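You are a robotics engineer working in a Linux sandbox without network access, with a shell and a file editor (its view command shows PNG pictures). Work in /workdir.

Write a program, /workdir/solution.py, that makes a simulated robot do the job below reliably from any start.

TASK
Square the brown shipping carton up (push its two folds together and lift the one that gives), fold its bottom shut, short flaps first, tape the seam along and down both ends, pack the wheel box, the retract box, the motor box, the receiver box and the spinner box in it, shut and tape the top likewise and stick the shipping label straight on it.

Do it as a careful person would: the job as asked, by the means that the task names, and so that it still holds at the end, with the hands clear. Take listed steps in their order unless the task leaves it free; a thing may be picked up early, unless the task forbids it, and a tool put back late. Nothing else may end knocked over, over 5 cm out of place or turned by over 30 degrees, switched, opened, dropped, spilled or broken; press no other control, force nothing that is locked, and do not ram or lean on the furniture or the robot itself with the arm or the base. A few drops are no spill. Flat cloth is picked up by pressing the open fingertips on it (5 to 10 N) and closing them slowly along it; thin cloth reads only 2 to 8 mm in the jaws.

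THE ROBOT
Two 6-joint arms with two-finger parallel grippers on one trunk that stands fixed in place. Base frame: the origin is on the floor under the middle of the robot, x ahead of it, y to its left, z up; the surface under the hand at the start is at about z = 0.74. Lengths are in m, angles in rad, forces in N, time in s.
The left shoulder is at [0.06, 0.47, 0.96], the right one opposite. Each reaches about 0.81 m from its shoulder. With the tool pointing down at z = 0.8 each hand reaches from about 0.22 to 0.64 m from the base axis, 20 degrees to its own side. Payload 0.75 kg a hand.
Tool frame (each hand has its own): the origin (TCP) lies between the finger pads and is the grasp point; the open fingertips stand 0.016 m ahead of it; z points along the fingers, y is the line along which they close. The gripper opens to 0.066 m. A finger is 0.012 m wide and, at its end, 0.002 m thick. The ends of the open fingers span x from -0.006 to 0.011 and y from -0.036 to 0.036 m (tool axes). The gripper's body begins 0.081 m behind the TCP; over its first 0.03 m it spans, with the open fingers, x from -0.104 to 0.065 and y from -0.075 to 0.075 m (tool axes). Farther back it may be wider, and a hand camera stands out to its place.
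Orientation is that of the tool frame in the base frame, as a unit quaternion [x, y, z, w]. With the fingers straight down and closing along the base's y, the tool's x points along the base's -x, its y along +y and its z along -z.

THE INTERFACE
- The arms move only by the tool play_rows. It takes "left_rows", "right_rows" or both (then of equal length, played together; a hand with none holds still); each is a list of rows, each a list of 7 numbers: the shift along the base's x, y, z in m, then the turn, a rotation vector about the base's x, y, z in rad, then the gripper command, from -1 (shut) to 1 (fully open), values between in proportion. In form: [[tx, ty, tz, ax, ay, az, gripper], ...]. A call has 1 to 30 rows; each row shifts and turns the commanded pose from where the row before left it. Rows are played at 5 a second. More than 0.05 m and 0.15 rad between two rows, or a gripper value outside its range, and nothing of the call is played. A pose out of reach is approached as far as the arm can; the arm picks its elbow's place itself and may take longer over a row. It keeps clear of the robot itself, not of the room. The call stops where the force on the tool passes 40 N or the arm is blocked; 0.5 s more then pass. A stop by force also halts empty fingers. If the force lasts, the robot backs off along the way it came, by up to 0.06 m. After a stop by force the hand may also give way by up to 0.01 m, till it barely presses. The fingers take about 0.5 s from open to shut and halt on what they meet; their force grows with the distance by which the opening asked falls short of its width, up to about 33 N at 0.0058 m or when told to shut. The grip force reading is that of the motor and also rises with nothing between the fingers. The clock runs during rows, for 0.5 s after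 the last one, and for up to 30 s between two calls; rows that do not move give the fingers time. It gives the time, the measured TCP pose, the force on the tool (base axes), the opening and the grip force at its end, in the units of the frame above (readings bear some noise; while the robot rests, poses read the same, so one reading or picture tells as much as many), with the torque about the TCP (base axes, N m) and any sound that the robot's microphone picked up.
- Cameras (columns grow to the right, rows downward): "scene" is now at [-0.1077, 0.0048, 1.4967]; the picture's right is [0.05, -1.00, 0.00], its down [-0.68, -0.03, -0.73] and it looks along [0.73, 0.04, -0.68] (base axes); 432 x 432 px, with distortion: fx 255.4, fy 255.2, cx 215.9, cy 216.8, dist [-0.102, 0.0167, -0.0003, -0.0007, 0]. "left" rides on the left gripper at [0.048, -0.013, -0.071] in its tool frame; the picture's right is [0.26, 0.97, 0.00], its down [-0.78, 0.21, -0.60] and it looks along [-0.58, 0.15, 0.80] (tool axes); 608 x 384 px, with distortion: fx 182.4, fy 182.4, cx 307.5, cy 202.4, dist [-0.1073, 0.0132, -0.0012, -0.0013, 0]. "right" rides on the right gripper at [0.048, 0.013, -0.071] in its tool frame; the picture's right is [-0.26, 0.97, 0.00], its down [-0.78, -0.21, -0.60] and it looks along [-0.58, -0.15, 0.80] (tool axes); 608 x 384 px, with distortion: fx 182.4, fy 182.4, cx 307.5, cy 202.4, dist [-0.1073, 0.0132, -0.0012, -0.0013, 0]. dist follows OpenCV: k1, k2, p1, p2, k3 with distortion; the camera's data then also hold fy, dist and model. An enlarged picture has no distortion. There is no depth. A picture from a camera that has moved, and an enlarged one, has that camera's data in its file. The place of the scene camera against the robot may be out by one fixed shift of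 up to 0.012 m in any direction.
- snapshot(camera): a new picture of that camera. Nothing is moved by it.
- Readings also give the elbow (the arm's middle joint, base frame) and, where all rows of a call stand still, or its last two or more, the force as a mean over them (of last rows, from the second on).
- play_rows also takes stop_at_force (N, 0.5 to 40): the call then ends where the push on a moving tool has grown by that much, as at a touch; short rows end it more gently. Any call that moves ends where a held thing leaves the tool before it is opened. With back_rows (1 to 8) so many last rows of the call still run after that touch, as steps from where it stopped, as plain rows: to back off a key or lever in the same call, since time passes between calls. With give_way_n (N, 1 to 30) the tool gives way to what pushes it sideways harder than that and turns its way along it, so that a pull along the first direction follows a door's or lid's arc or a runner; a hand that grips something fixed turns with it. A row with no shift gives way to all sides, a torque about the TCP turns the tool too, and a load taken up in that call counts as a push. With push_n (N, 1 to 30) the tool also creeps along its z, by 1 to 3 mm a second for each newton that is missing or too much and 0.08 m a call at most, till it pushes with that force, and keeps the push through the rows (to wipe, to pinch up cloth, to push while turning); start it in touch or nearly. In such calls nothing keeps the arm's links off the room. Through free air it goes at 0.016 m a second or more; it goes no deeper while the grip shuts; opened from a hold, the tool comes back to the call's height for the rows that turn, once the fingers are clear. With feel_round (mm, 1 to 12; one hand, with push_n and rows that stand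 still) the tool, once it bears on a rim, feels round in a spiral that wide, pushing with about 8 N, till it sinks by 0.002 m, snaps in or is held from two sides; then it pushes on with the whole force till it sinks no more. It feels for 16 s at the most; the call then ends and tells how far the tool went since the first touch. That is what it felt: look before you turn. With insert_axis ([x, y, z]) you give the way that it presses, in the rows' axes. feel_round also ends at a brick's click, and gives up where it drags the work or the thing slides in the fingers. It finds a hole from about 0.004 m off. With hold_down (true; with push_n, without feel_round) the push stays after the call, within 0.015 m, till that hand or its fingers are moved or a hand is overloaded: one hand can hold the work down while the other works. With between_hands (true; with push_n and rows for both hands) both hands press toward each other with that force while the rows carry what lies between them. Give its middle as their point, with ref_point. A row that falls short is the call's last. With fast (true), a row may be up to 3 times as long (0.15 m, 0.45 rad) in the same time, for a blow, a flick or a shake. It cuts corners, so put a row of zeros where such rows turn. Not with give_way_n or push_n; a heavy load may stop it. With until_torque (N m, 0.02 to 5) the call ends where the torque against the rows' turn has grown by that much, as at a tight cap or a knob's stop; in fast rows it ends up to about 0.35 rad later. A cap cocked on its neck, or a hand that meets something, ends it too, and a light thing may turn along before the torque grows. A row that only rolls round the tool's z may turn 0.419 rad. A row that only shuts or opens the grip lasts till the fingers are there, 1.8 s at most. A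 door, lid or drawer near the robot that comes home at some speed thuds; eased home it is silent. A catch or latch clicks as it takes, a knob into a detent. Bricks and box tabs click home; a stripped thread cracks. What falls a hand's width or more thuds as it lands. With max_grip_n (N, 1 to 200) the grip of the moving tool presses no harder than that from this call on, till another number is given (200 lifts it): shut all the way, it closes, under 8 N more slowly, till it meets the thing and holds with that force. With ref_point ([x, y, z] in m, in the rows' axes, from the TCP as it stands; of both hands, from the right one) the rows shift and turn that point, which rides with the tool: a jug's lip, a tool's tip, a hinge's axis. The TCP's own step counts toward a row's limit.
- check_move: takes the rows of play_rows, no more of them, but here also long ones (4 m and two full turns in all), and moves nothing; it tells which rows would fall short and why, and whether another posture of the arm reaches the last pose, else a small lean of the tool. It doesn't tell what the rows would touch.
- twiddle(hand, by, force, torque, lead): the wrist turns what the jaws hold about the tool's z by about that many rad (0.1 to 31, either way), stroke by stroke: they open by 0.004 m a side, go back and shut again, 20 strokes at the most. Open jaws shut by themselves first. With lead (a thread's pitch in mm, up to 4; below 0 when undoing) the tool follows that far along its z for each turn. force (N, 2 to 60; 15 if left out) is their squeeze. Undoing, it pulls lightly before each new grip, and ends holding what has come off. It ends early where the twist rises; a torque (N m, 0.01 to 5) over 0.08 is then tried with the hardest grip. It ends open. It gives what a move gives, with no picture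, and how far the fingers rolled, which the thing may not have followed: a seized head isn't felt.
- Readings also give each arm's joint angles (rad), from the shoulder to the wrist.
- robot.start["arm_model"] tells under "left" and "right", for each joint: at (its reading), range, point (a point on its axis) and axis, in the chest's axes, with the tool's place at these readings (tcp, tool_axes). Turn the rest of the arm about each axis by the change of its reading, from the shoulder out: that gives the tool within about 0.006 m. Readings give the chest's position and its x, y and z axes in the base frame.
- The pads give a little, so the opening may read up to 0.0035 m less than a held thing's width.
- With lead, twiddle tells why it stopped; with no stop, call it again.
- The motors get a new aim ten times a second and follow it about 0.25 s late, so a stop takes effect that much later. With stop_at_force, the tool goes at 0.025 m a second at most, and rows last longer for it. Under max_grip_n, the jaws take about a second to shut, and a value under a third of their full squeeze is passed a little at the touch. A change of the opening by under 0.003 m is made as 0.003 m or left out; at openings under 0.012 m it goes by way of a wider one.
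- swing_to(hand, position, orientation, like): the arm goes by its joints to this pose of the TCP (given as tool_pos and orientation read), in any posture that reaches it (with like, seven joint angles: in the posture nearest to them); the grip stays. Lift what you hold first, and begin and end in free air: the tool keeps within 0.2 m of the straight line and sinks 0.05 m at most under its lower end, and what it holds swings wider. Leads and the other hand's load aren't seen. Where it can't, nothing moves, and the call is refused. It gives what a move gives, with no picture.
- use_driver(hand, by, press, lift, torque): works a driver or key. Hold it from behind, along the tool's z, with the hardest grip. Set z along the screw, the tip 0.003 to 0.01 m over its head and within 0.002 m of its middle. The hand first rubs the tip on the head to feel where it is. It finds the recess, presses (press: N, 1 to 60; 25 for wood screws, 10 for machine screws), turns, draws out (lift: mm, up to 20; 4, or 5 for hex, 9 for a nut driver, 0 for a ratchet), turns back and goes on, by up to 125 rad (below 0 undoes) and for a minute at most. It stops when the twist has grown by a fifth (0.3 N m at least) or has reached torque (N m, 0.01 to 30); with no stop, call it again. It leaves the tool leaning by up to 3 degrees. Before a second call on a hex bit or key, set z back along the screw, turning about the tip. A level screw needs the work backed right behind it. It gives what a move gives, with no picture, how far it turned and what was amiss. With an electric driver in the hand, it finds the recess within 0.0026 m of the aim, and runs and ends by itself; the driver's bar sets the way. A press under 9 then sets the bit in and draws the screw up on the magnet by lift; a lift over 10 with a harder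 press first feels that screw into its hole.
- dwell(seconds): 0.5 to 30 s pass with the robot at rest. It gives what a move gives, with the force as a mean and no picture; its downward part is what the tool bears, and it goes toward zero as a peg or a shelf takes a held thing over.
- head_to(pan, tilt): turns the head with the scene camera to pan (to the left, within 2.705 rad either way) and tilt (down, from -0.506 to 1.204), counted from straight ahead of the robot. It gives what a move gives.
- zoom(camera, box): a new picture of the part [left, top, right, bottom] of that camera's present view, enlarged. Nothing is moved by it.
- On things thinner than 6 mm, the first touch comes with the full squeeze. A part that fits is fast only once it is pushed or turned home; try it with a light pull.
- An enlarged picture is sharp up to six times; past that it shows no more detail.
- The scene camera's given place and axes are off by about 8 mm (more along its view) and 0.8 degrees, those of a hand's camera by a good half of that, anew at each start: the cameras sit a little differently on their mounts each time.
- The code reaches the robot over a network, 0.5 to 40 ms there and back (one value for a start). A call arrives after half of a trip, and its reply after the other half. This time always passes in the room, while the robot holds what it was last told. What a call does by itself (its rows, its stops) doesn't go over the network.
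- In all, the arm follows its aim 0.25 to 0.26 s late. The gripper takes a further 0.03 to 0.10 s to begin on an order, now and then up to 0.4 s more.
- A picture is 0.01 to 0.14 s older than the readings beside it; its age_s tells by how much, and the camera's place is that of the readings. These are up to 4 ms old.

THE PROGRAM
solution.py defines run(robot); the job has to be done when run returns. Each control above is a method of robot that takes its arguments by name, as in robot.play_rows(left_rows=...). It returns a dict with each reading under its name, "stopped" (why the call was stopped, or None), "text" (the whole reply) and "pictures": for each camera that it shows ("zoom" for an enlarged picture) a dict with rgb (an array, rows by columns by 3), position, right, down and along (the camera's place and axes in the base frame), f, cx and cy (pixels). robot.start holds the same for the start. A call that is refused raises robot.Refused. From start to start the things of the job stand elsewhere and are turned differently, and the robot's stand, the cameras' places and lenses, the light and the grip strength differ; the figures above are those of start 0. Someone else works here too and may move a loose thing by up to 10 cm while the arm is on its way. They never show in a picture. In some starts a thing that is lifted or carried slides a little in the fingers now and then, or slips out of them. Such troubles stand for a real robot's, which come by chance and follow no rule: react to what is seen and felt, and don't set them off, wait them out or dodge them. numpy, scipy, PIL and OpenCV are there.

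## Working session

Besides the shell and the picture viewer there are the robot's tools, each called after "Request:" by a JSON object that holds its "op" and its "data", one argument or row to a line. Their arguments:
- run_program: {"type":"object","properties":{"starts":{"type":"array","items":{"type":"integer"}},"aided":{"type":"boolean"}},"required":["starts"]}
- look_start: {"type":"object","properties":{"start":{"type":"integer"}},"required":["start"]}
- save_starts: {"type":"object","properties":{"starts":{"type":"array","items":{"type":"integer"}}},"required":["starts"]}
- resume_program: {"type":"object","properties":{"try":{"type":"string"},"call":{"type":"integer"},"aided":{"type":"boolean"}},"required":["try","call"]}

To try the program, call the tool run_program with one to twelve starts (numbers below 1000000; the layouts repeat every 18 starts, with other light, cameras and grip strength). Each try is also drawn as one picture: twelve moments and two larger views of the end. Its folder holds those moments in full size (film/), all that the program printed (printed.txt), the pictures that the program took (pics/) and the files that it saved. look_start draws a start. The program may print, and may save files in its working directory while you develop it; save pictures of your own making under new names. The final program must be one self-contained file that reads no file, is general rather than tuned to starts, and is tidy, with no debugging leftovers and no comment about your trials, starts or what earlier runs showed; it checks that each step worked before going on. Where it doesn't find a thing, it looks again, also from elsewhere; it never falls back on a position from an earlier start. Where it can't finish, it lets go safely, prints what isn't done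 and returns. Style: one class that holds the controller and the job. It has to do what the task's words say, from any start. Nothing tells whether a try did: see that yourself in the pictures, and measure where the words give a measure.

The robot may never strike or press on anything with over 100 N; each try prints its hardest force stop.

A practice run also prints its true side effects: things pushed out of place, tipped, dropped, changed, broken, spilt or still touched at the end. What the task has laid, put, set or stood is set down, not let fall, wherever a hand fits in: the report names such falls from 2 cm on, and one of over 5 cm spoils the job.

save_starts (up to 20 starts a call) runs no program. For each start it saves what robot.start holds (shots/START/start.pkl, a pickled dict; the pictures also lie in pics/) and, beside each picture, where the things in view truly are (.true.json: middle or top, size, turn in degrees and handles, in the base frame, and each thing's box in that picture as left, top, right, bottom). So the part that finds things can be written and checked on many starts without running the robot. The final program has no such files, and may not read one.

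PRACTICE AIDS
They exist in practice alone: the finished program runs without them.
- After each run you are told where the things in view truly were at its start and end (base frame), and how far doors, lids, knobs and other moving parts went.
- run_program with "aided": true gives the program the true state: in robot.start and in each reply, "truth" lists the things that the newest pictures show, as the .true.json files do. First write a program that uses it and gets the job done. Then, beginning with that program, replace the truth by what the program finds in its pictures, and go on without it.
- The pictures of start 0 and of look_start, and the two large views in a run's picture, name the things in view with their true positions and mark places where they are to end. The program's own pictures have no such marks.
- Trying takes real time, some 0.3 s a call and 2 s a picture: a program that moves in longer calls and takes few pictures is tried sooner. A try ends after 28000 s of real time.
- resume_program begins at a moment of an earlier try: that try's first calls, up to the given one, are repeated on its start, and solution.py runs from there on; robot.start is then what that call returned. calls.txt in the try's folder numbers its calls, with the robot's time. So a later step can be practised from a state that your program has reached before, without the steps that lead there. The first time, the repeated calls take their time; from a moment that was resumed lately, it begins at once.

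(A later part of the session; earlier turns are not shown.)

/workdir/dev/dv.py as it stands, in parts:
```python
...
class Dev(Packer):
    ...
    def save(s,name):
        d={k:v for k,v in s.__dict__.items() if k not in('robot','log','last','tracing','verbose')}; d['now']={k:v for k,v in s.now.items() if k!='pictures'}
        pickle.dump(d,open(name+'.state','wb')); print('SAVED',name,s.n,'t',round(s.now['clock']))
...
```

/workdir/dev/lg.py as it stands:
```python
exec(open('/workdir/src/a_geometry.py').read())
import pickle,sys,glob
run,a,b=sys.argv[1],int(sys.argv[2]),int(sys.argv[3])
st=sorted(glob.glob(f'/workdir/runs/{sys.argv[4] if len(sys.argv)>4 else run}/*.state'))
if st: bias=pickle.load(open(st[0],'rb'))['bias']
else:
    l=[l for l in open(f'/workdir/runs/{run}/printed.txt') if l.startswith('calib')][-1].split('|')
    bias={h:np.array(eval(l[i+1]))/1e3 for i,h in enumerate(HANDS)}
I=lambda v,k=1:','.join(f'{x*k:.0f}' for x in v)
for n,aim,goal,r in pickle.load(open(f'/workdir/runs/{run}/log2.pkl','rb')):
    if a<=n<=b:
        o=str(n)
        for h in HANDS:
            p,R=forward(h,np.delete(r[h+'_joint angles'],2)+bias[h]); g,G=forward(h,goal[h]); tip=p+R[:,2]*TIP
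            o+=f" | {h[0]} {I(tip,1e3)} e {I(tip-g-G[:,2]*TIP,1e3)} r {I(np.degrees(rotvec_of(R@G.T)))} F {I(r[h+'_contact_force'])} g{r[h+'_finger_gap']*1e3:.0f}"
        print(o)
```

Request:
{"op": "run_program", "data": {
  "starts": [0,3,8,12],
  "aided": true
}}

```text
start 0: the program ran to its end; ended at 141 s after 109 calls; force stops 0; side effects: spares carton back bottom is still touched; spares carton right bottom is still touched; spares carton left bottom is still touched; picture: runs/071_start0/film.png
truly, at the start (base frame, m): wheel box middle [0.574, -0.255, 0.755], turned 174.0 degrees; brown shipping carton inside top [0.382, 0.096, 0.828], turned -59.0 degrees; retract box middle [0.674, -0.387, 0.756], turned 120.0 degrees; motor box middle [0.35, -0.248, 0.76], turned -6.0 degrees; receiver box middle [0.406, -0.356, 0.752], turned 38.0 degrees; spinner box middle [0.512, -0.379, 0.761], turned -54.0 degrees; shipping label middle [0.515, 0.472, 0.815], turned -88.0 degrees; brown shipping carton left wall middle [0.402, 0.149, 0.749], turned to 2.0 degrees (shut 90.0, open 0.0); brown shipping carton left bottom flap middle [0.325, 0.102, 0.749], turned to 0.0 degrees (shut 90.0, open 0.0); brown shipping carton left top flap middle [0.479, 0.195, 0.749], turned to 0.0 degrees (shut 90.0, open 0.0); brown shipping carton front bottom flap middle [0.339, 0.07, 0.742], turned to 0.0 degrees (shut 90.0, open 0.0); brown shipping carton front top flap middle [0.501, 0.167, 0.742], turned to 0.0 degrees (shut 90.0, open 0.0); red tape gun middle [0.454, 0.33, 0.769], turned 0.0 degrees; brown shipping carton back bottom flap middle [0.427, -0.076, 0.752], turned to 0.0 degrees (shut 90.0, open 0.0); brown shipping carton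 back wall middle [0.507, -0.027, 0.752], turned to 178.0 degrees (shut 90.0, open 0.0); brown shipping carton back top flap middle [0.588, 0.021, 0.752], turned to 0.0 degrees (shut 90.0, open 0.0)
truly, at the end (base frame, m): brown shipping carton middle [0.317, 0.04, 0.877], turned -44.0 degrees; wheel box middle [0.571, -0.256, 0.755], turned 175.0 degrees; retract box middle [0.674, -0.387, 0.756], turned 120.0 degrees; motor box middle [0.35, -0.248, 0.76], turned -6.0 degrees; receiver box middle [0.406, -0.356, 0.752], turned 38.0 degrees; spinner box middle [0.512, -0.379, 0.761], turned -54.0 degrees; shipping label middle [0.515, 0.472, 0.815], turned -88.0 degrees; brown shipping carton left wall middle [0.315, 0.104, 0.877], turned to 28.5 degrees (shut 90.0, open 0.0); brown shipping carton right bottom flap middle [0.488, -0.06, 0.965], turned to 11.5 degrees (shut 90.0, open 0.0); brown shipping carton right wall middle [0.486, -0.067, 0.876], turned to 28.5 degrees (shut 90.0, open 0.0); brown shipping carton left bottom flap middle [0.315, 0.102, 0.967], turned to 1.9 degrees (shut 90.0, open 0.0); brown shipping carton back bottom flap middle [0.488, 0.001, 0.97], turned to -9.3 degrees (shut 90.0, open 0.0); brown shipping carton back wall middle [0.484, -0.003, 0.877], turned to 151.5 degrees (shut 90.0, open 0.0); brown shipping carton front bottom flap middle [0.317, 0.039, 0.971], turned to -0.4 degrees (shut 90.0, open 0.0); brown shipping carton left top flap middle [0.316, 0.106, 0.787], turned to -1.3 degrees (shut 90.0, open 0.0); brown shipping carton right top flap middle [0.486, -0.067, 0.786], turned to -0.3 degrees (shut 90.0, open 0.0)
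truly, parts that move: brown shipping carton left wall turns from 90 (shut) to 0 (open) degrees: 2 at the start, 2 to 94 on the way, 28.5 at the end; brown shipping carton left bottom flap turns from 90 (shut) to 0 (open) degrees: 0 at the start, -1.4 to 1.9 on the way, 1.9 at the end; brown shipping carton left top flap turns from 90 (shut) to 0 (open) degrees: 0 at the start, -1.6 to 0 on the way, -1.3 at the end; brown shipping carton front bottom flap turns from 90 (shut) to 0 (open) degrees: 0 at the start, -1.2 to 0.1 on the way, -0.4 at the end; brown shipping carton front top flap turns from 90 (shut) to 0 (open) degrees: 0 at the start, 0 to 2.3 on the way, 1.7 at the end; brown shipping carton back bottom flap turns from 90 (shut) to 0 (open) degrees: 0 at the start, -23 to 0 on the way, -9.3 at the end; brown shipping carton back wall turns from 90 (shut) to 0 (open) degrees: 178 at the start, 86 to 178 on the way, 151.5 at the end; brown shipping carton back top flap turns from 90 (shut) to 0 (open) degrees: 0 at the start, -2.9 to 0 on the way, -1.2 at the end

start 3: the program ran to its end; ended at 113 s after 109 calls; force stops 0; side effects: none; picture: runs/071_start3/film.png
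truly, at the start (base frame, m): wheel box middle [0.436, -0.371, 0.755], turned 79.0 degrees; brown shipping carton inside top [0.442, 0.102, 0.828], turned -103.0 degrees; retract box middle [0.56, -0.344, 0.756], turned -180.0 degrees; motor box middle [0.45, -0.261, 0.76], turned 44.0 degrees; receiver box middle [0.652, -0.152, 0.752], turned -111.0 degrees; spinner box middle [0.663, -0.257, 0.761], turned -126.0 degrees; shipping label middle [0.563, 0.472, 0.815], turned -92.0 degrees; brown shipping carton back bottom flap middle [0.356, -0.052, 0.752], turned to 0.0 degrees (shut 90.0, open 0.0); brown shipping carton back wall middle [0.447, -0.073, 0.752], turned to 178.0 degrees (shut 90.0, open 0.0); brown shipping carton left bottom flap middle [0.406, 0.147, 0.749], turned to 0.0 degrees (shut 90.0, open 0.0); brown shipping carton front bottom flap middle [0.394, 0.113, 0.742], turned to 0.0 degrees (shut 90.0, open 0.0); brown shipping carton back top flap middle [0.539, -0.094, 0.752], turned to 0.0 degrees (shut 90.0, open 0.0); brown shipping carton left wall middle [0.493, 0.126, 0.749], turned to 2.0 degrees (shut 90.0, open 0.0); brown shipping carton left top flap middle [0.581, 0.106, 0.749], turned to 0.0 degrees (shut 90.0, open 0.0); red tape gun middle [0.53, 0.314, 0.769], turned 2.0 degrees; brown shipping carton front top flap middle [0.577, 0.071, 0.742], turned to 0.0 degrees (shut 90.0, open 0.0)
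truly, at the end (base frame, m): wheel box middle [0.436, -0.371, 0.755], turned 79.0 degrees; brown shipping carton inside top [0.396, 0.109, 0.828], turned -91.0 degrees; retract box middle [0.56, -0.344, 0.756], turned -180.0 degrees; motor box middle [0.45, -0.261, 0.76], turned 44.0 degrees; receiver box middle [0.652, -0.152, 0.752], turned -111.0 degrees; spinner box middle [0.663, -0.257, 0.761], turned -126.0 degrees; shipping label middle [0.563, 0.472, 0.815], turned -92.0 degrees; red tape gun middle [0.53, 0.314, 0.769], turned 2.0 degrees; brown shipping carton left bottom flap middle [0.351, 0.145, 0.749], turned to 0.0 degrees (shut 90.0, open 0.0); label feeder middle [0.589, 0.471, 0.777], turned -92.0 degrees; brown shipping carton left wall middle [0.441, 0.143, 0.749], turned to 2.0 degrees (shut 90.0, open 0.0); brown shipping carton front bottom flap middle [0.346, 0.11, 0.742], turned to 0.1 degrees (shut 90.0, open 0.0); brown shipping carton right bottom flap middle [0.345, -0.095, 0.745], turned to 0.0 degrees (shut 90.0, open 0.0); brown shipping carton right wall middle [0.435, -0.097, 0.745], turned to 2.0 degrees (shut 90.0, open 0.0); brown shipping carton back bottom flap middle [0.342, -0.06, 0.752], turned to 0.0 degrees (shut 90.0, open 0.0); brown shipping carton left top flap middle [0.531, 0.141, 0.749], turned to 0.0 degrees (shut 90.0, open 0.0)
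truly, parts that move: brown shipping carton back bottom flap turns from 90 (shut) to 0 (open) degrees: 0 at the start, 0 to 0 on the way, 0 at the end; brown shipping carton back wall turns from 90 (shut) to 0 (open) degrees: 178 at the start, 178 to 178 on the way, 178 at the end; brown shipping carton left bottom flap turns from 90 (shut) to 0 (open) degrees: 0 at the start, 0 to 0 on the way, 0 at the end; brown shipping carton front bottom flap turns from 90 (shut) to 0 (open) degrees: 0 at the start, 0 to 0.2 on the way, 0.1 at the end; brown shipping carton back top flap turns from 90 (shut) to 0 (open) degrees: 0 at the start, 0 to 0 on the way, 0 at the end; brown shipping carton left wall turns from 90 (shut) to 0 (open) degrees: 2 at the start, 2 to 2 on the way, 2 at the end; brown shipping carton left top flap turns from 90 (shut) to 0 (open) degrees: 0 at the start, 0 to 0 on the way, 0 at the end; brown shipping carton front top flap turns from 90 (shut) to 0 (open) degrees: 0 at the start, 0 to 0 on the way, 0 at the end

start 8: the program ran to its end; ended at 310 s after 235 calls; force stops 0; side effects: spares carton is still touched; spares carton right is still touched; spares carton back is still touched; spares carton left is still touched; picture: runs/071_start8/film.png
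truly, at the start (base frame, m): wheel box middle [0.393, -0.329, 0.755], turned 15.0 degrees; brown shipping carton inside top [0.389, 0.078, 0.828], turned -99.0 degrees; retract box middle [0.613, -0.299, 0.756], turned 174.0 degrees; motor box middle [0.297, -0.268, 0.76], turned -97.0 degrees; receiver box middle [0.302, -0.389, 0.752], turned 87.0 degrees; spinner box middle [0.411, -0.425, 0.761], turned 113.0 degrees; shipping label middle [0.503, 0.481, 0.815], turned -91.0 degrees; brown shipping carton right wall middle [0.402, -0.131, 0.745], turned to 2.0 degrees (shut 90.0, open 0.0); brown shipping carton back wall middle [0.408, -0.096, 0.752], turned to 178.0 degrees (shut 90.0, open 0.0); brown shipping carton right bottom flap middle [0.314, -0.117, 0.745], turned to -0.0 degrees (shut 90.0, open 0.0); brown shipping carton back top flap middle [0.501, -0.11, 0.752], turned to 0.0 degrees (shut 90.0, open 0.0); brown shipping carton left bottom flap middle [0.35, 0.12, 0.749], turned to 0.0 degrees (shut 90.0, open 0.0); brown shipping carton front bottom flap middle [0.341, 0.086, 0.742], turned to 0.0 degrees (shut 90.0, open 0.0); brown shipping carton back bottom flap middle [0.315, -0.082, 0.752], turned to 0.0 degrees (shut 90.0, open 0.0); brown shipping carton left wall middle [0.439, 0.106, 0.749], turned to 2.0 degrees (shut 90.0, open 0.0); brown shipping carton left top flap middle [0.528, 0.093, 0.749], turned to 0.0 degrees (shut 90.0, open 0.0)
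truly, at the end (base frame, m): brown shipping carton middle [0.308, 0.086, 0.983], turned -139.0 degrees; wheel box middle [0.393, -0.329, 0.755], turned 15.0 degrees; brown shipping carton inside top [0.365, 0.02, 1.027], turned -139.0 degrees; motor box middle [0.297, -0.268, 0.76], turned -97.0 degrees; receiver box middle [0.302, -0.389, 0.752], turned 87.0 degrees; spinner box middle [0.411, -0.425, 0.761], turned 113.0 degrees; shipping label middle [0.503, 0.481, 0.815], turned -91.0 degrees; brown shipping carton left wall middle [0.458, 0.101, 0.983], turned to 91.2 degrees (shut 90.0, open 0.0); brown shipping carton right wall middle [0.274, -0.059, 0.982], turned to 91.2 degrees (shut 90.0, open 0.0); brown shipping carton left bottom flap middle [0.427, 0.072, 1.029], turned to 90.9 degrees (shut 90.0, open 0.0); brown shipping carton right bottom flap middle [0.307, -0.03, 1.029], turned to 90.5 degrees (shut 90.0, open 0.0); brown shipping carton back wall middle [0.425, -0.043, 0.982], turned to 88.8 degrees (shut 90.0, open 0.0); brown shipping carton right top flap middle [0.274, -0.057, 0.892], turned to 0.7 degrees (shut 90.0, open 0.0); brown shipping carton left top flap middle [0.459, 0.103, 0.893], turned to -1.2 degrees (shut 90.0, open 0.0); brown shipping carton front bottom flap middle [0.337, 0.053, 1.033], turned to 90.2 degrees (shut 90.0, open 0.0); brown shipping carton back bottom flap middle [0.397, -0.011, 1.032], turned to 90.2 degrees (shut 90.0, open 0.0)
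truly, parts that move: brown shipping carton right wall turns from 90 (shut) to 0 (open) degrees: 2 at the start, 2 to 91.6 on the way, 91.2 at the end; brown shipping carton back wall turns from 90 (shut) to 0 (open) degrees: 178 at the start, 86.8 to 178 on the way, 88.8 at the end; brown shipping carton right bottom flap turns from 90 (shut) to 0 (open) degrees: -0 at the start, -2.1 to 171.4 on the way, 90.5 at the end; brown shipping carton back top flap turns from 90 (shut) to 0 (open) degrees: 0 at the start, -2 to 2.5 on the way, 1.1 at the end; brown shipping carton left bottom flap turns from 90 (shut) to 0 (open) degrees: 0 at the start, -1.4 to 172 on the way, 90.9 at the end; brown shipping carton front bottom flap turns from 90 (shut) to 0 (open) degrees: 0 at the start, -3.2 to 90.3 on the way, 90.2 at the end; brown shipping carton back bottom flap turns from 90 (shut) to 0 (open) degrees: 0 at the start, -20.2 to 90.3 on the way, 90.2 at the end; brown shipping carton left wall turns from 90 (shut) to 0 (open) degrees: 2 at the start, 2 to 93.2 on the way, 91.2 at the end

start 12: the program ran to its end; ended at 171 s after 141 calls; force stops 0; side effects: none; picture: runs/071_start12/film.png
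truly, at the start (base frame, m): wheel box middle [0.387, -0.462, 0.755], turned -27.0 degrees; brown shipping carton inside top [0.29, 0.105, 0.828], turned -90.0 degrees; retract box middle [0.231, -0.355, 0.756], turned 2.0 degrees; motor box middle [0.498, -0.326, 0.76], turned -81.0 degrees; receiver box middle [0.389, -0.304, 0.752], turned -64.0 degrees; spinner box middle [0.539, -0.421, 0.761], turned -114.0 degrees; shipping label middle [0.42, 0.465, 0.815], turned -90.0 degrees; brown shipping carton right top flap middle [0.425, -0.1, 0.745], turned to -0.0 degrees (shut 90.0, open 0.0); brown shipping carton right wall middle [0.335, -0.1, 0.745], turned to 2.0 degrees (shut 90.0, open 0.0); brown shipping carton back top flap middle [0.429, -0.065, 0.752], turned to 0.0 degrees (shut 90.0, open 0.0); brown shipping carton back wall middle [0.335, -0.065, 0.752], turned to 178.0 degrees (shut 90.0, open 0.0); brown shipping carton front bottom flap middle [0.241, 0.105, 0.742], turned to 0.0 degrees (shut 90.0, open 0.0); brown shipping carton left bottom flap middle [0.245, 0.14, 0.749], turned to 0.0 degrees (shut 90.0, open 0.0); brown shipping carton left wall middle [0.335, 0.14, 0.749], turned to 2.0 degrees (shut 90.0, open 0.0); brown shipping carton back bottom flap middle [0.241, -0.065, 0.752], turned to 0.0 degrees (shut 90.0, open 0.0); brown shipping carton left top flap middle [0.425, 0.14, 0.749], turned to 0.0 degrees (shut 90.0, open 0.0)
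truly, at the end (base frame, m): brown shipping carton middle [0.312, 0.046, 0.876], turned -76.0 degrees; wheel box middle [0.387, -0.462, 0.755], turned -27.0 degrees; brown shipping carton inside top [0.396, 0.068, 0.921], turned -76.0 degrees; retract box middle [0.231, -0.355, 0.756], turned 2.0 degrees; motor box middle [0.498, -0.326, 0.76], turned -81.0 degrees; receiver box middle [0.389, -0.304, 0.752], turned -64.0 degrees; spinner box middle [0.539, -0.421, 0.761], turned -114.0 degrees; shipping label middle [0.42, 0.465, 0.815], turned -90.0 degrees; brown shipping carton left bottom flap middle [0.369, 0.153, 0.966], turned to -4.2 degrees (shut 90.0, open 0.0); brown shipping carton left wall middle [0.368, 0.149, 0.876], turned to 65.1 degrees (shut 90.0, open 0.0); red tape gun middle [0.353, 0.34, 0.769], turned 3.0 degrees; brown shipping carton right bottom flap middle [0.427, -0.087, 0.966], turned to -0.9 degrees (shut 90.0, open 0.0); label feeder middle [0.446, 0.465, 0.777], turned -90.0 degrees; brown shipping carton front bottom flap middle [0.312, 0.046, 0.97], turned to -0.1 degrees (shut 90.0, open 0.0); brown shipping carton right wall middle [0.427, -0.087, 0.876], turned to 65.1 degrees (shut 90.0, open 0.0); brown shipping carton left top flap middle [0.368, 0.15, 0.787], turned to -0.3 degrees (shut 90.0, open 0.0)
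truly, parts that move: brown shipping carton right top flap turns from 90 (shut) to 0 (open) degrees: -0 at the start, -1.2 to 1.2 on the way, -1.2 at the end; brown shipping carton right wall turns from 90 (shut) to 0 (open) degrees: 2 at the start, 2 to 80.4 on the way, 65.1 at the end; brown shipping carton back top flap turns from 90 (shut) to 0 (open) degrees: 0 at the start, -0.9 to 0.4 on the way, -0.9 at the end; brown shipping carton back wall turns from 90 (shut) to 0 (open) degrees: 178 at the start, 84 to 178 on the way, 114.9 at the end; brown shipping carton front bottom flap turns from 90 (shut) to 0 (open) degrees: 0 at the start, -0.2 to 6 on the way, -0.1 at the end; brown shipping carton left bottom flap turns from 90 (shut) to 0 (open) degrees: 0 at the start, -17.9 to 0.3 on the way, -4.2 at the end; brown shipping carton left wall turns from 90 (shut) to 0 (open) degrees: 2 at the start, 2 to 96 on the way, 65.1 at the end; brown shipping carton back bottom flap turns from 90 (shut) to 0 (open) degrees: 0 at the start, -16.2 to 0.3 on the way, -6.4 at the end
```

```bash
cd /workdir; cat > dev/pr.sh <<'EOF'
#!/bin/bash
# usage: pr.sh run skip starts...   prints the logs from the line after the first match of skip
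r=$1; k=$2; shift 2
for i in "$@"; do echo "== $i"; grep -v '^ *$' /workdir/runs/${r}_start$i/printed.txt | sed -n "/$k/,\$p" | tail -n +2 | grep -v '^ *[~^]*$\|^  File\|^    [a-z]' | cut -c1-${W:-170}; done
EOF
chmod +x dev/pr.sh; dev/pr.sh 071 02slide 0 3 8 12
```

```text
== 0
   [45] f8 see1 q1.00 440,23,86,1 u 2,1,-0,-0: in 403,108,828 yaw 87
   [71] f9 see3 q0.93 447,-92,87,23 u 3,1,1,0: lw=25 in 409,-16,829 yaw 87
SAVED 03pop 71 t 79
   [73] f10 see1 q1.00 446,-93,87,23 u 3,2,1,0: lw=25 true 449,-96,780 yaw 87
   [85] f11 see3 q0.83 459,20,86,24 u -3,3,0,2: kbf=-6 lw=24 true 460,18,876 yaw 87
SAVED 04stand 85 t 100
  <86 play_rows> right hand OOR: row 22 (row 22: the arm is stretched; short by 0.013 m and 0.122 rad)
   [87] f12 see1 q0.86 460,20,86,25 u -3,3,1,2: kbf=-6 lw=24 true 460,18,876 yaw 87
   [101] f13 see3 q0.87 392,25,91,87 u -3,-0,-1,-0: kbf=-6 lw=87 true 392,22,876 yaw 91
SAVED 05twist 101 t 125
   [103] f14 see1 q0.95 393,25,90,87 u -3,0,-1,-0: kbf=-6 lw=87 true 392,22,876 yaw 91
bel][first:last]: step()
RuntimeError: the short flaps do not fold in
== 3
   [46] f8 see1 q0.99 439,26,88,3 u 6,-0,1,-2: in 393,116,828 yaw 88
   [66] f9 see3 q0.92 441,21,88,3 u 5,1,0,-2: true 437,25,747 yaw 89
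SAVED 03pop 66 t 66
   [68] f10 see1 q0.99 442,21,88,3 u 6,1,0,-3: true 437,25,747 yaw 89
   [88] f11 see3 q0.89 442,20,88,3 u 5,1,0,-3: true 437,24,747 yaw 89
SAVED 04pop 88 t 90
   [90] f12 see1 q0.99 442,20,88,3 u 5,1,0,-3: true 437,24,747 yaw 89
   [109] f13 see3 q0.93 442,18,88,3 u 5,1,0,-3: true 438,23,747 yaw 89
SAVED 05pop 109 t 113
RuntimeError: the carton does not open
== 8
   [46] f8 see1 q0.99 441,20,90,1 u 2,1,1,-3: in 396,103,828 yaw 90
   [71] f9 see3 q0.95 459,-96,91,22 u 2,2,0,-2: lw=24 in 411,-21,828 yaw 91
SAVED 03pop 71 t 76
   [73] f10 see1 q0.95 458,-96,90,22 u 2,2,1,-2: lw=24 true 456,-98,778 yaw 91
   [86] f11 see3 q0.86 446,30,88,25 u -4,1,0,1: kbf=-5 lw=25 true 442,28,876 yaw 88
SAVED 04stand 86 t 98
  <87 play_rows> right hand OOR: row 22 (row 22: the arm is stretched; short by 0.007 m and 0.07 rad)
   [88] f12 see1 q0.84 446,30,87,25 u -4,1,1,1: kbf=-5 lw=25 true 442,28,876 yaw 88
   [102] f13 see3 q0.90 390,24,89,89 u -4,1,-0,-1: kbf=-5 lw=89 true 386,22,876 yaw 89
SAVED 05twist 102 t 123
   [104] f14 see1 q0.88 390,24,89,89 u -4,1,-0,-1: kbf=-5 lw=89 true 386,22,876 yaw 89
   [115] f15 see3 q0.85 389,24,89,89 u -4,95,-1,95: kbf=-5 lbf=91 lw=89 rbf=91 true 384,22,876 yaw 89
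SAVED 06fold 115 t 146
   [117] f16 see1 q0.89 389,23,89,89 u -3,95,-0,95: kbf=-5 lbf=91 lw=89 rbf=91 true 384,22,876 yaw 89
   [131] f17 see3 q0.89 369,62,40,89 u -6,96,1,95: kbf=-5 lbf=91 lw=88 rbf=91 in 369,63,921 yaw 40
SAVED 07carry 131 t 163
   [133] f18 see1 q0.96 370,62,40,89 u -6,96,1,95: kbf=-5 lbf=91 lw=88 rbf=91 true 367,61,876 yaw 40
   [157] f19 see3 q0.92 373,53,38,89 u 49,92,49,90: kbf=47 ktf=2 fbf=46 lbf=91 lw=88 rbf=91 in 374,53,921 yaw 38
SAVED 08crease 157 t 192
   [160] f20 see1 q0.96 374,53,38,88 u 49,92,49,90: kbf=47 ktf=2 fbf=46 lbf=91 lw=88 rbf=91 true 371,51,876 yaw 38
   [166] f21 see1 q0.96 373,49,38,90 u 92,91,92,90: kbf=90 ktf=2 fbf=90 lbf=91 lw=91 rbf=91 true 369,48,876 yaw 38
SAVED 09hold 166 t 202
  <187 play_rows> heard: rip
  <193 play_rows> heard: rip
  <200 play_rows> heard: rip, rip
  <201 play_rows> heard: rip, rip
  <202 play_rows> heard: rip, rip
  <213 play_rows> heard: snap
   [227] f25 see3 q0.92 372,51,38,91 u 92,101,94,92: kbf=90 fbf=90 lbf=91 lw=91 rbf=91 true 368,49,876 yaw 38
SAVED 10tape 228 t 297
   [231] f26 see1 q0.94 372,51,38,91 u 92,101,94,92: kbf=90 fbf=90 lbf=91 lw=91 rbf=91 true 368,49,876 yaw 38
  <235 play_rows> stopped in row 3 (right hand): the held thing left the tool; the commanded pose is now the measured one
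 stage in stages]))
RuntimeError: a move was cut short (stopped in row 3 (right hand): the held thing left the tool; the commanded pose is now the measured one)
== 12
   [44] f8 see1 q0.98 443,21,90,1 u 0,1,-2,-1: in 398,105,828 yaw 90
   [62] f9 see3 q0.91 444,23,90,-0 u 0,2,-2,-2: true 442,22,747 yaw 90
SAVED 03pop 62 t 65
   [64] f10 see1 q0.99 444,23,90,0 u 0,2,-3,-2: true 442,22,747 yaw 90
  <79 play_rows> heard: thud
   [82] f11 see3 q0.90 429,51,90,0 u 1,2,-3,-2: in 383,135,828 yaw 90
SAVED 04pop 82 t 87
   [84] f12 see1 q1.00 429,51,90,0 u 0,2,-4,-2: true 428,50,747 yaw 90
   [110] f13 see3 q0.90 446,-59,91,23 u 1,3,-2,-2: lw=25 in 398,16,828 yaw 91
SAVED 05pop 110 t 123
   [112] f14 see1 q0.96 446,-59,91,23 u 1,3,-2,-2: lw=25 true 444,-60,780 yaw 91
   [125] f15 see3 q0.81 446,26,89,21 u -3,-1,2,2: kbf=-5 lw=22 true 445,26,876 yaw 88
SAVED 06stand 125 t 146
  <126 play_rows> right hand OOR: row 22 (row 22: the arm is stretched; short by 0.006 m and 0.052 rad)
   [127] f16 see1 q0.94 445,26,89,21 u -3,1,2,2: kbf=-5 lw=22 true 445,26,876 yaw 88
   [141] f17 see3 q0.83 401,32,104,66 u -4,-1,3,9: kbf=-6 lbf=-4 lw=65 true 397,31,876 yaw 104
SAVED 07twist 141 t 171
over(lambda: grasps(self.place, 1.04))
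RuntimeError: the right hand cannot reach [ 0.454 -0.091  1.056]
```

```bash
cd /workdir; python3 dev/lg.py 071_start3 49 61;python3 dev/lg.py 071_start3 73 83;python3 dev/lg.py 071_start3 96 104; echo; python3 dev/lg.py 071_start12 50 58;  python3 dev/lg.py 071_start12 70 79; python3 dev/lg.py 071_start12 90 98
```

```text
49 | l 427,242,756 e -1,-0,-1 r 0,1,0 F -6,2,2 g0 | r 417,-189,761 e 1,1,-0 r -0,-0,-0 F 0,-0,-4 g0
50 | l 430,242,756 e 1,-0,-1 r -0,-0,-0 F 7,-3,-4 g0 | r 417,-189,761 e 1,1,-0 r -0,-0,0 F -1,-1,-4 g0
51 | l 429,242,742 e -0,4,-0 r 0,0,0 F -9,8,8 g0 | r 417,-187,744 e 1,-2,-2 r -0,-0,-0 F -5,-4,4 g0
52 | l 428,242,741 e -1,4,-1 r 0,0,1 F -3,5,8 g0 | r 418,-185,747 e 2,1,1 r 0,-0,-0 F -1,-1,-5 g0
53 | l 428,233,742 e -1,-5,0 r -0,-0,-1 F -4,3,1 g0 | r 418,-183,747 e 2,2,1 r 0,-0,-0 F 4,2,-4 g0
54 | l 427,228,742 e -2,-6,0 r -0,-1,-1 F -9,11,9 g0 | r 417,-180,747 e 1,1,1 r -0,-0,0 F -8,-10,8 g0
55 | l 429,228,744 e 0,-7,2 r -0,-1,-1 F -6,14,1 g0 | r 418,-181,747 e 2,1,1 r 0,-1,1 F 3,-8,-0 g0
56 | l 428,227,744 e -0,-8,2 r -0,-1,-1 F 2,11,1 g0 | r 417,-181,764 e 1,-2,-2 r -0,-0,0 F 4,-10,-6 g0
57 | l 429,227,743 e 1,-7,1 r -0,-1,-1 F -1,22,2 g0 | r 417,-180,772 e 0,-3,-4 r -0,-0,1 F -1,-23,-5 g0
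58 | l 429,227,742 e 1,-7,0 r -0,-1,-1 F -3,24,3 g0 | r 424,-178,797 e 7,-7,-1 r -0,-1,0 F -0,-24,-4 g0
59 | l 429,229,742 e 1,-6,0 r -0,-1,-1 F -1,22,4 g0 | r 434,-172,830 e 17,-15,3 r -0,-2,-1 F -1,-22,-2 g0
60 | l 429,229,742 e 0,-5,0 r -0,-1,-1 F 1,6,4 g0 | r 417,-179,747 e 1,2,1 r 0,-1,1 F 0,-6,6 g0
61 | l 424,252,769 e -5,2,-3 r 0,1,-0 F 8,-4,-5 g0 | r 412,-198,773 e -4,-2,-3 r 0,0,-0 F 5,4,-5 g0
73 | l 431,235,741 e 0,1,-1 r -0,0,0 F -6,4,3 g0 | r 419,-192,744 e 0,-2,0 r 0,0,-0 F -9,-6,9 g0
74 | l 431,235,742 e 1,1,-0 r -0,0,0 F 7,-4,-4 g0 | r 419,-191,744 e 0,-1,0 r -0,0,-0 F -12,-10,11 g0
75 | l 430,233,742 e -0,-0,-0 r -0,0,-0 F 6,-3,-4 g0 | r 418,-188,745 e -1,2,1 r 0,0,0 F -4,-1,1 g0
76 | l 427,227,742 e -3,-3,0 r 0,0,-1 F -7,8,4 g0 | r 417,-181,744 e -2,5,0 r 0,0,1 F -7,-8,6 g0
77 | l 429,227,742 e -2,-3,0 r 0,-0,-0 F -8,15,9 g0 | r 417,-181,745 e -2,5,1 r 0,-0,1 F -1,-9,4 g0
78 | l 429,227,742 e -1,-3,0 r -0,-0,-1 F -4,15,0 g0 | r 416,-181,761 e -3,3,-4 r -0,1,0 F 4,-10,-7 g0
79 | l 431,226,742 e 0,-3,0 r -0,-1,-1 F 2,20,1 g0 | r 416,-181,770 e -3,2,-4 r -0,0,0 F 1,-19,-6 g0
80 | l 431,227,742 e 1,-3,0 r -0,-1,-1 F -0,22,-2 g0 | r 422,-178,795 e 3,-2,-1 r -0,-0,0 F -1,-24,-5 g0
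81 | l 433,231,742 e 2,2,0 r 0,-0,-0 F -3,21,-0 g0 | r 431,-169,827 e 11,-8,1 r -0,-1,-1 F -0,-23,-3 g0
82 | l 429,228,742 e -1,-1,-0 r -0,0,-1 F -2,6,2 g0 | r 416,-180,745 e -3,6,1 r 0,0,1 F -1,-5,6 g0
83 | l 426,246,769 e -4,1,-3 r -0,1,0 F 7,-3,-6 g0 | r 413,-202,771 e -6,-1,-3 r 0,1,-0 F 6,5,-6 g0
96 | l 431,232,743 e 0,-1,1 r -0,0,0 F -6,4,2 g0 | r 417,-191,747 e -2,-0,-1 r -0,0,0 F 0,-0,-4 g0
97 | l 427,224,743 e -3,-4,1 r 0,-0,-0 F -8,7,5 g0 | r 415,-184,747 e -4,3,-1 r -0,0,1 F -6,-7,5 g0
98 | l 428,224,743 e -2,-4,1 r -0,-0,-1 F -3,10,6 g0 | r 416,-183,747 e -3,4,-1 r -0,-0,1 F 4,-5,-4 g0
99 | l 428,224,743 e -2,-5,1 r -0,-0,-1 F -4,13,4 g0 | r 416,-184,766 e -3,2,-3 r -0,0,1 F -0,-12,-7 g0
100 | l 428,224,743 e -2,-4,1 r -0,-0,-1 F -6,22,8 g0 | r 418,-183,775 e -2,1,-3 r -0,0,1 F -1,-20,-7 g0
101 | l 429,225,743 e -1,-4,1 r -0,-0,-1 F -4,23,7 g0 | r 421,-180,798 e 1,-3,-2 r -1,-0,1 F 0,-23,-5 g0
102 | l 430,226,742 e -1,-2,0 r 0,-0,-0 F -3,18,8 g0 | r 430,-175,830 e 10,-12,0 r -1,-1,-0 F -1,-22,-2 g0
103 | l 431,227,743 e 0,-2,1 r -0,-0,0 F -1,5,2 g0 | r 416,-181,748 e -4,6,-0 r -0,-0,1 F 0,-4,5 g0
104 | l 426,245,769 e -4,2,-3 r -0,1,0 F 7,-3,-6 g0 | r 415,-203,775 e -4,-1,-3 r -0,1,-0 F 6,4,-5 g0

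50 | l 425,227,742 e -1,-2,-0 r 0,-0,-0 F -6,8,3 g0 | r 423,-187,746 e -2,1,0 r -0,0,0 F -5,-6,-0 g0
51 | l 425,226,741 e -1,-2,-1 r 0,-0,-1 F 1,9,-2 g0 | r 423,-187,746 e -2,1,0 r -0,0,0 F -3,-12,0 g0
52 | l 425,226,741 e -1,-2,-1 r 0,-0,-1 F -2,12,-2 g0 | r 424,-187,764 e -1,-1,-3 r -0,0,-0 F 1,-12,-6 g0
53 | l 426,227,741 e 0,-1,-1 r 0,-1,-1 F -0,21,0 g0 | r 427,-185,774 e 1,-1,-1 r -1,0,-0 F -1,-21,-5 g0
54 | l 426,227,741 e 0,-1,-1 r 0,-1,-1 F -4,22,-1 g0 | r 431,-182,798 e 6,-5,0 r -1,-1,-0 F -0,-22,-4 g0
55 | l 426,228,742 e 0,-0,-0 r 0,-0,-1 F -3,19,-2 g0 | r 438,-176,829 e 13,-12,2 r -1,-1,-1 F -1,-22,-1 g0
56 | l 427,229,742 e 1,1,-0 r -0,-0,-0 F 3,5,1 g0 | r 424,-184,746 e -2,3,-0 r -0,-0,0 F 2,-5,2 g0
57 | l 422,246,773 e -4,3,1 r -1,1,0 F 7,-4,-5 g0 | r 423,-203,774 e -2,-1,-2 r -0,0,-1 F 7,3,-4 g0
58 | l 422,245,934 e -5,2,-0 r -0,1,-0 F -0,-0,-5 g0 | r 424,-203,932 e -1,-1,-3 r -0,1,-1 F 1,0,-4 g0
70 | l 426,229,743 e 1,-2,1 r -0,-0,-0 F -5,8,2 g0 | r 426,-184,743 e -2,1,-1 r -0,-0,-0 F -2,-6,-2 g0
71 | l 426,230,742 e 1,-2,0 r 0,-0,-0 F -7,12,3 g0 | r 425,-183,743 e -3,1,-1 r -0,0,0 F -5,-10,-0 g0
72 | l 426,230,742 e 1,-1,0 r 0,-1,-0 F 2,12,-1 g0 | r 427,-182,762 e -1,0,-2 r -0,0,0 F 1,-14,-6 g0
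73 | l 427,230,742 e 2,-2,0 r 0,-1,-0 F 0,20,-1 g0 | r 428,-182,771 e -0,-1,-2 r -0,0,0 F -0,-22,-5 g0
74 | l 427,230,742 e 2,-2,0 r 0,-1,-0 F -1,21,-2 g0 | r 433,-179,795 e 5,-4,-1 r -0,-0,0 F -1,-22,-3 g0
75 | l 428,230,742 e 2,-1,0 r 0,-1,1 F 0,18,-0 g0 | r 440,-173,827 e 12,-12,1 r -0,-1,-0 F -1,-22,-1 g0
76 | l 426,231,743 e 1,-1,1 r 0,-0,-1 F -2,7,-2 g0 | r 426,-181,744 e -2,4,-0 r -0,-0,1 F 3,-3,2 g0
77 | l 421,249,773 e -5,3,1 r -0,0,0 F 7,-5,-4 g0 | r 426,-202,771 e -3,-2,-3 r 0,0,-1 F 6,5,-5 g0
78 | l 422,247,934 e -3,0,-0 r -0,1,-0 F 1,-0,-5 g0 | r 427,-201,931 e -1,-1,-4 r -0,1,-0 F 0,0,-4 g0
79 | l 328,380,1050 e -2,-0,6 r -0,2,-0 F 6,-2,2 g66 | r 331,-379,1048 e 1,1,4 r 1,1,0 F 6,1,2 g66
90 | l 411,265,739 e 0,2,-3 r 0,0,-0 F -6,3,2 g0 | r 414,-162,747 e 1,-1,-1 r 0,-0,-0 F -5,-4,4 g0
91 | l 411,263,739 e 0,1,-3 r 0,0,0 F 6,-3,-5 g0 | r 415,-161,748 e 1,0,0 r -0,0,-1 F -3,-3,0 g0
92 | l 412,263,742 e 1,0,0 r 0,-0,0 F 5,-3,-6 g0 | r 413,-160,749 e -0,2,1 r 0,0,0 F -1,0,-1 g0
93 | l 410,258,742 e -1,-1,0 r 0,-0,-0 F -6,7,3 g0 | r 413,-155,749 e -0,2,1 r -0,-0,0 F -6,-8,4 g0
94 | l 411,258,742 e -0,-1,0 r 0,-0,-1 F -4,12,3 g0 | r 415,-155,749 e 1,3,1 r -0,-0,0 F 5,-7,0 g0
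95 | l 410,258,742 e -1,-1,-0 r 0,-0,-0 F -3,14,1 g0 | r 415,-154,768 e 1,1,-1 r -0,-0,0 F -1,-13,-6 g0
96 | l 411,258,742 e -0,-0,-0 r 0,-0,-0 F 0,19,-3 g0 | r 414,-152,777 e 0,2,-0 r -0,-0,0 F 5,-17,-4 g0
97 | l 411,259,742 e 0,-0,-0 r 0,-0,-0 F -2,20,-3 g0 | r 418,-143,807 e 5,4,7 r 0,-1,0 F -2,-21,0 g0
98 | l 410,257,742 e -0,-1,-0 r 0,-0,-1 F 1,15,0 g0 | r 419,-125,841 e 6,8,12 r 1,-2,-0 F 0,-14,3 g0
```

```bash
cd /workdir; ls runs/071_start12/film runs/071_start0/film | tr '\n' ' '; sed -n 76,82p runs/071_start12/calls.txt | cut -c1-100;  python3 dev/lg.py 071_start0 102 110; python3 dev/lg.py 071_start12 127 141
```

```text
runs/071_start0/film: 00_0s.png 01_11s.png 02_23s.png 03_44s.png 04_54s.png 05_65s.png 06_79s.png 07_91s.png 08_106s.png 09_119s.png 10_133s.png 11_141s.png  runs/071_start12/film: 00_0s.png 01_11s.png 02_36s.png 03_48s.png 04_59s.png 05_70s.png 06_87s.png 07_98s.png 08_111s.png 09_127s.png 10_151s.png 11_171s.png 76 81.4 s play_rows
77 82.4 s play_rows
78 83.9 s play_rows
79 87.3 s play_rows
80 87.3 s zoom
81 87.4 s zoom
82 87.4 s zoom
102 | l 391,175,1028 e 1,-2,-2 r 1,0,0 F -5,4,-2 g0 | r 392,-127,1020 e -1,1,-10 r -1,1,0 F -7,-5,-2 g0
104 | l 392,170,979 e -0,-2,-1 r 2,0,0 F 1,-0,3 g0 | r 392,-125,970 e -1,-2,-9 r -1,1,-0 F 1,0,3 g0
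105 | l 392,172,973 e -0,-1,-7 r 1,0,-0 F 8,-6,1 g0 | r 391,-125,972 e -1,-2,-7 r -1,1,-0 F 2,0,-2 g0
106 | l 392,172,979 e -1,0,-1 r 0,0,-0 F 3,-2,-3 g0 | r 394,-123,976 e 1,0,-3 r -0,0,-0 F -0,0,-4 g0
107 | l 392,172,979 e -1,0,-1 r -0,0,-0 F 3,-3,-1 g0 | r 394,-122,981 e 1,1,2 r 0,-0,-0 F 8,7,2 g0
108 | l 396,94,916 e 4,-10,32 r -4,-2,1 F 0,1,33 g0 | r 400,-39,921 e 7,15,37 r 4,-3,-0 F 6,6,20 g0
109 | l 391,142,886 e -2,2,5 r -1,2,-2 F -7,11,8 g0 | r 402,-85,913 e 9,6,32 r 4,-3,-1 F -7,-11,21 g0
128 | l 446,170,1030 e 3,-0,-10 r 1,1,0 F 11,-8,4 g40 | r 457,-115,1050 e 7,3,10 r 2,-3,-0 F 6,4,1 g40
129 | l 442,169,1041 e -0,-1,1 r -0,-0,-0 F 12,-8,5 g40 | r 455,-115,1055 e 5,3,15 r 2,-3,-0 F 4,4,-0 g40
130 | l 442,170,1041 e -1,-1,1 r -0,-0,-0 F 9,-7,3 g40 | r 455,-113,1058 e 5,5,18 r 3,-3,-0 F 10,8,4 g40
131 | l 442,169,1041 e -1,-1,1 r -0,-0,-0 F 8,-6,3 g40 | r 454,-115,1053 e 5,3,13 r 2,-2,0 F 10,8,4 g40
132 | l 443,170,1010 e 1,0,35 r -3,-3,-1 F 6,-4,29 g40 | r 452,-115,992 e 4,3,17 r 3,-3,-0 F 14,11,4 g40
133 | l 439,165,1010 e -3,-5,35 r -3,-4,-1 F 3,-4,26 g0 | r 452,-115,993 e 3,3,18 r 3,-3,0 F 12,11,3 g3
134 | l 360,140,982 e -5,-2,2 r -1,-2,-2 F 9,-11,2 g0 | r 410,-93,1006 e -5,9,26 r 6,-3,3 F 4,6,4 g3
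135 | l 361,141,983 e -4,-1,3 r -1,-2,-1 F 5,-9,0 g43 | r 411,-94,1006 e -4,8,26 r 6,-3,0 F -2,0,-0 g43
136 | l 362,141,1032 e -3,-1,-2 r -0,1,-0 F -6,7,-4 g44 | r 417,-107,1031 e 2,-5,-3 r -0,0,3 F -10,-10,-6 g43
137 | l 328,379,1050 e -2,-1,6 r -0,2,0 F 6,-2,4 g66 | r 332,-385,1053 e 2,-5,9 r 1,1,3 F 6,2,4 g66
```

View /workdir/runs/071_start12/film.png

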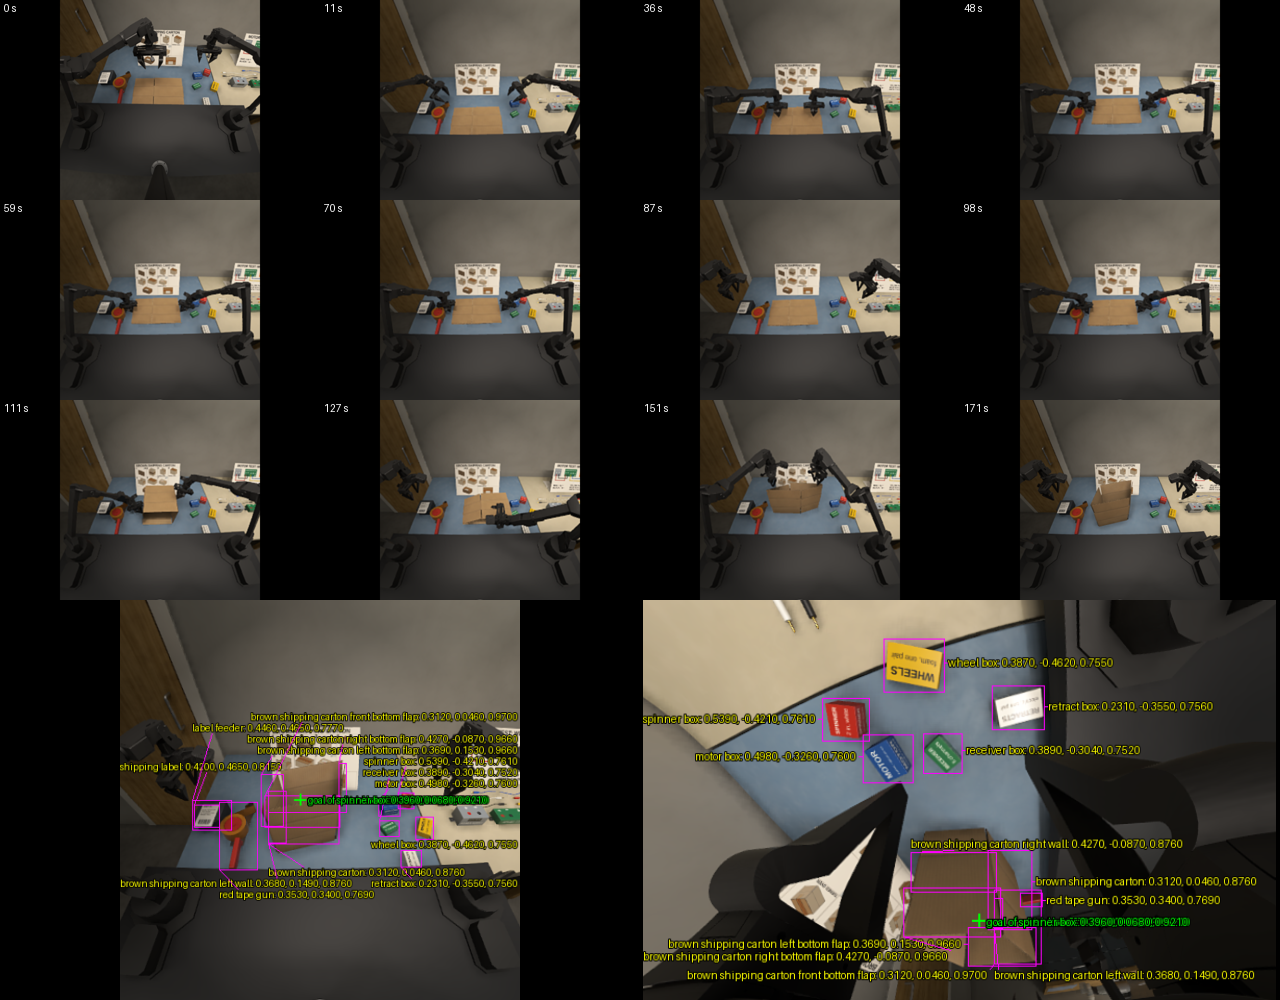

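```bash
cd /workdir; python3 dev/lg.py 071_start0 74 82 | cut -d'|' -f1,3;  python3 dev/lg.py 071_start8 103 111; python3 - <<'EOF'
from PIL import Image
fs=['071_start0/film/07_91s.png','071_start0/film/10_133s.png','071_start0/film/11_141s.png']
ims=[Image.open('/workdir/runs/'+f).convert('RGB') for f in fs]; print(ims[0].size)
w=ims[0].size[0]
o=Image.new('RGB',(1290,430))
for i,m in enumerate(ims): o.paste(m.crop((int(w*.25),int(w*.2),int(w*.75),int(w*.7))).resize((430,430),Image.LANCZOS),(430*i,0))
o.save('/workdir/view/a.png')
EOF
```

```text
74 | r 312,-104,826 e -2,-0,-2 r -1,1,1 F -2,-5,3 g66
75 | r 314,-102,829 e 1,2,1 r 0,-0,0 F -0,0,4 g66
76 | r 340,-107,808 e 2,-2,-1 r 0,0,0 F -2,-5,4 g66
77 | r 340,-104,842 e 2,0,0 r -1,-1,1 F 2,0,-5 g3
78 | r 276,-5,975 e 5,-6,-8 r -2,1,-1 F -2,-8,-2 g2
79 | r 433,-6,983 e 6,-8,-3 r -1,2,-1 F 10,8,9 g2
80 | r 433,-6,983 e 6,-8,-3 r -1,2,-1 F -0,1,1 g43
81 | r 428,-23,1016 e 1,-4,-14 r -3,3,-1 F 0,-0,-4 g43
82 | r 332,-379,1048 e 2,1,4 r 1,1,-0 F 6,2,3 g66
103 | l 390,176,1028 e -2,0,-1 r 1,-0,1 F -7,4,-3 g0 | r 388,-129,1017 e -0,-1,-12 r -1,1,0 F -6,-5,-2 g0
105 | l 391,173,978 e -2,2,-1 r 1,-0,0 F 1,-0,4 g0 | r 386,-125,969 e -1,-1,-11 r -1,1,0 F 0,1,3 g0
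106 | l 389,169,977 e -3,-2,-2 r 0,0,-0 F -5,2,-1 g0 | r 386,-126,970 e -2,-2,-10 r -1,1,0 F 0,-0,-4 g0
107 | l 393,172,981 e 1,0,1 r -0,-0,-0 F -4,2,-2 g0 | r 387,-123,980 e 0,0,-0 r -0,0,0 F 1,-0,-4 g0
108 | l 389,97,886 e -2,-6,2 r -0,-0,-0 F 1,-3,5 g0 | r 386,-51,888 e -2,4,4 r 1,-0,0 F 7,9,2 g0
109 | l 384,134,879 e -8,-5,-1 r -0,1,-1 F -6,4,-1 g0 | r 381,-86,881 e -6,6,0 r 1,-0,1 F -7,-6,0 g0
110 | l 391,100,888 e -0,1,-0 r 0,-0,-0 F 7,-7,0 g0 | r 386,-52,887 e -2,0,-1 r -0,-0,0 F 7,8,-0 g0
111 | l 392,103,1025 e 1,3,-6 r 2,0,1 F 1,-0,-4 g0 | r 391,-55,1010 e 3,-3,-21 r -2,2,-0 F -4,-4,-4 g0
(640, 400)
```

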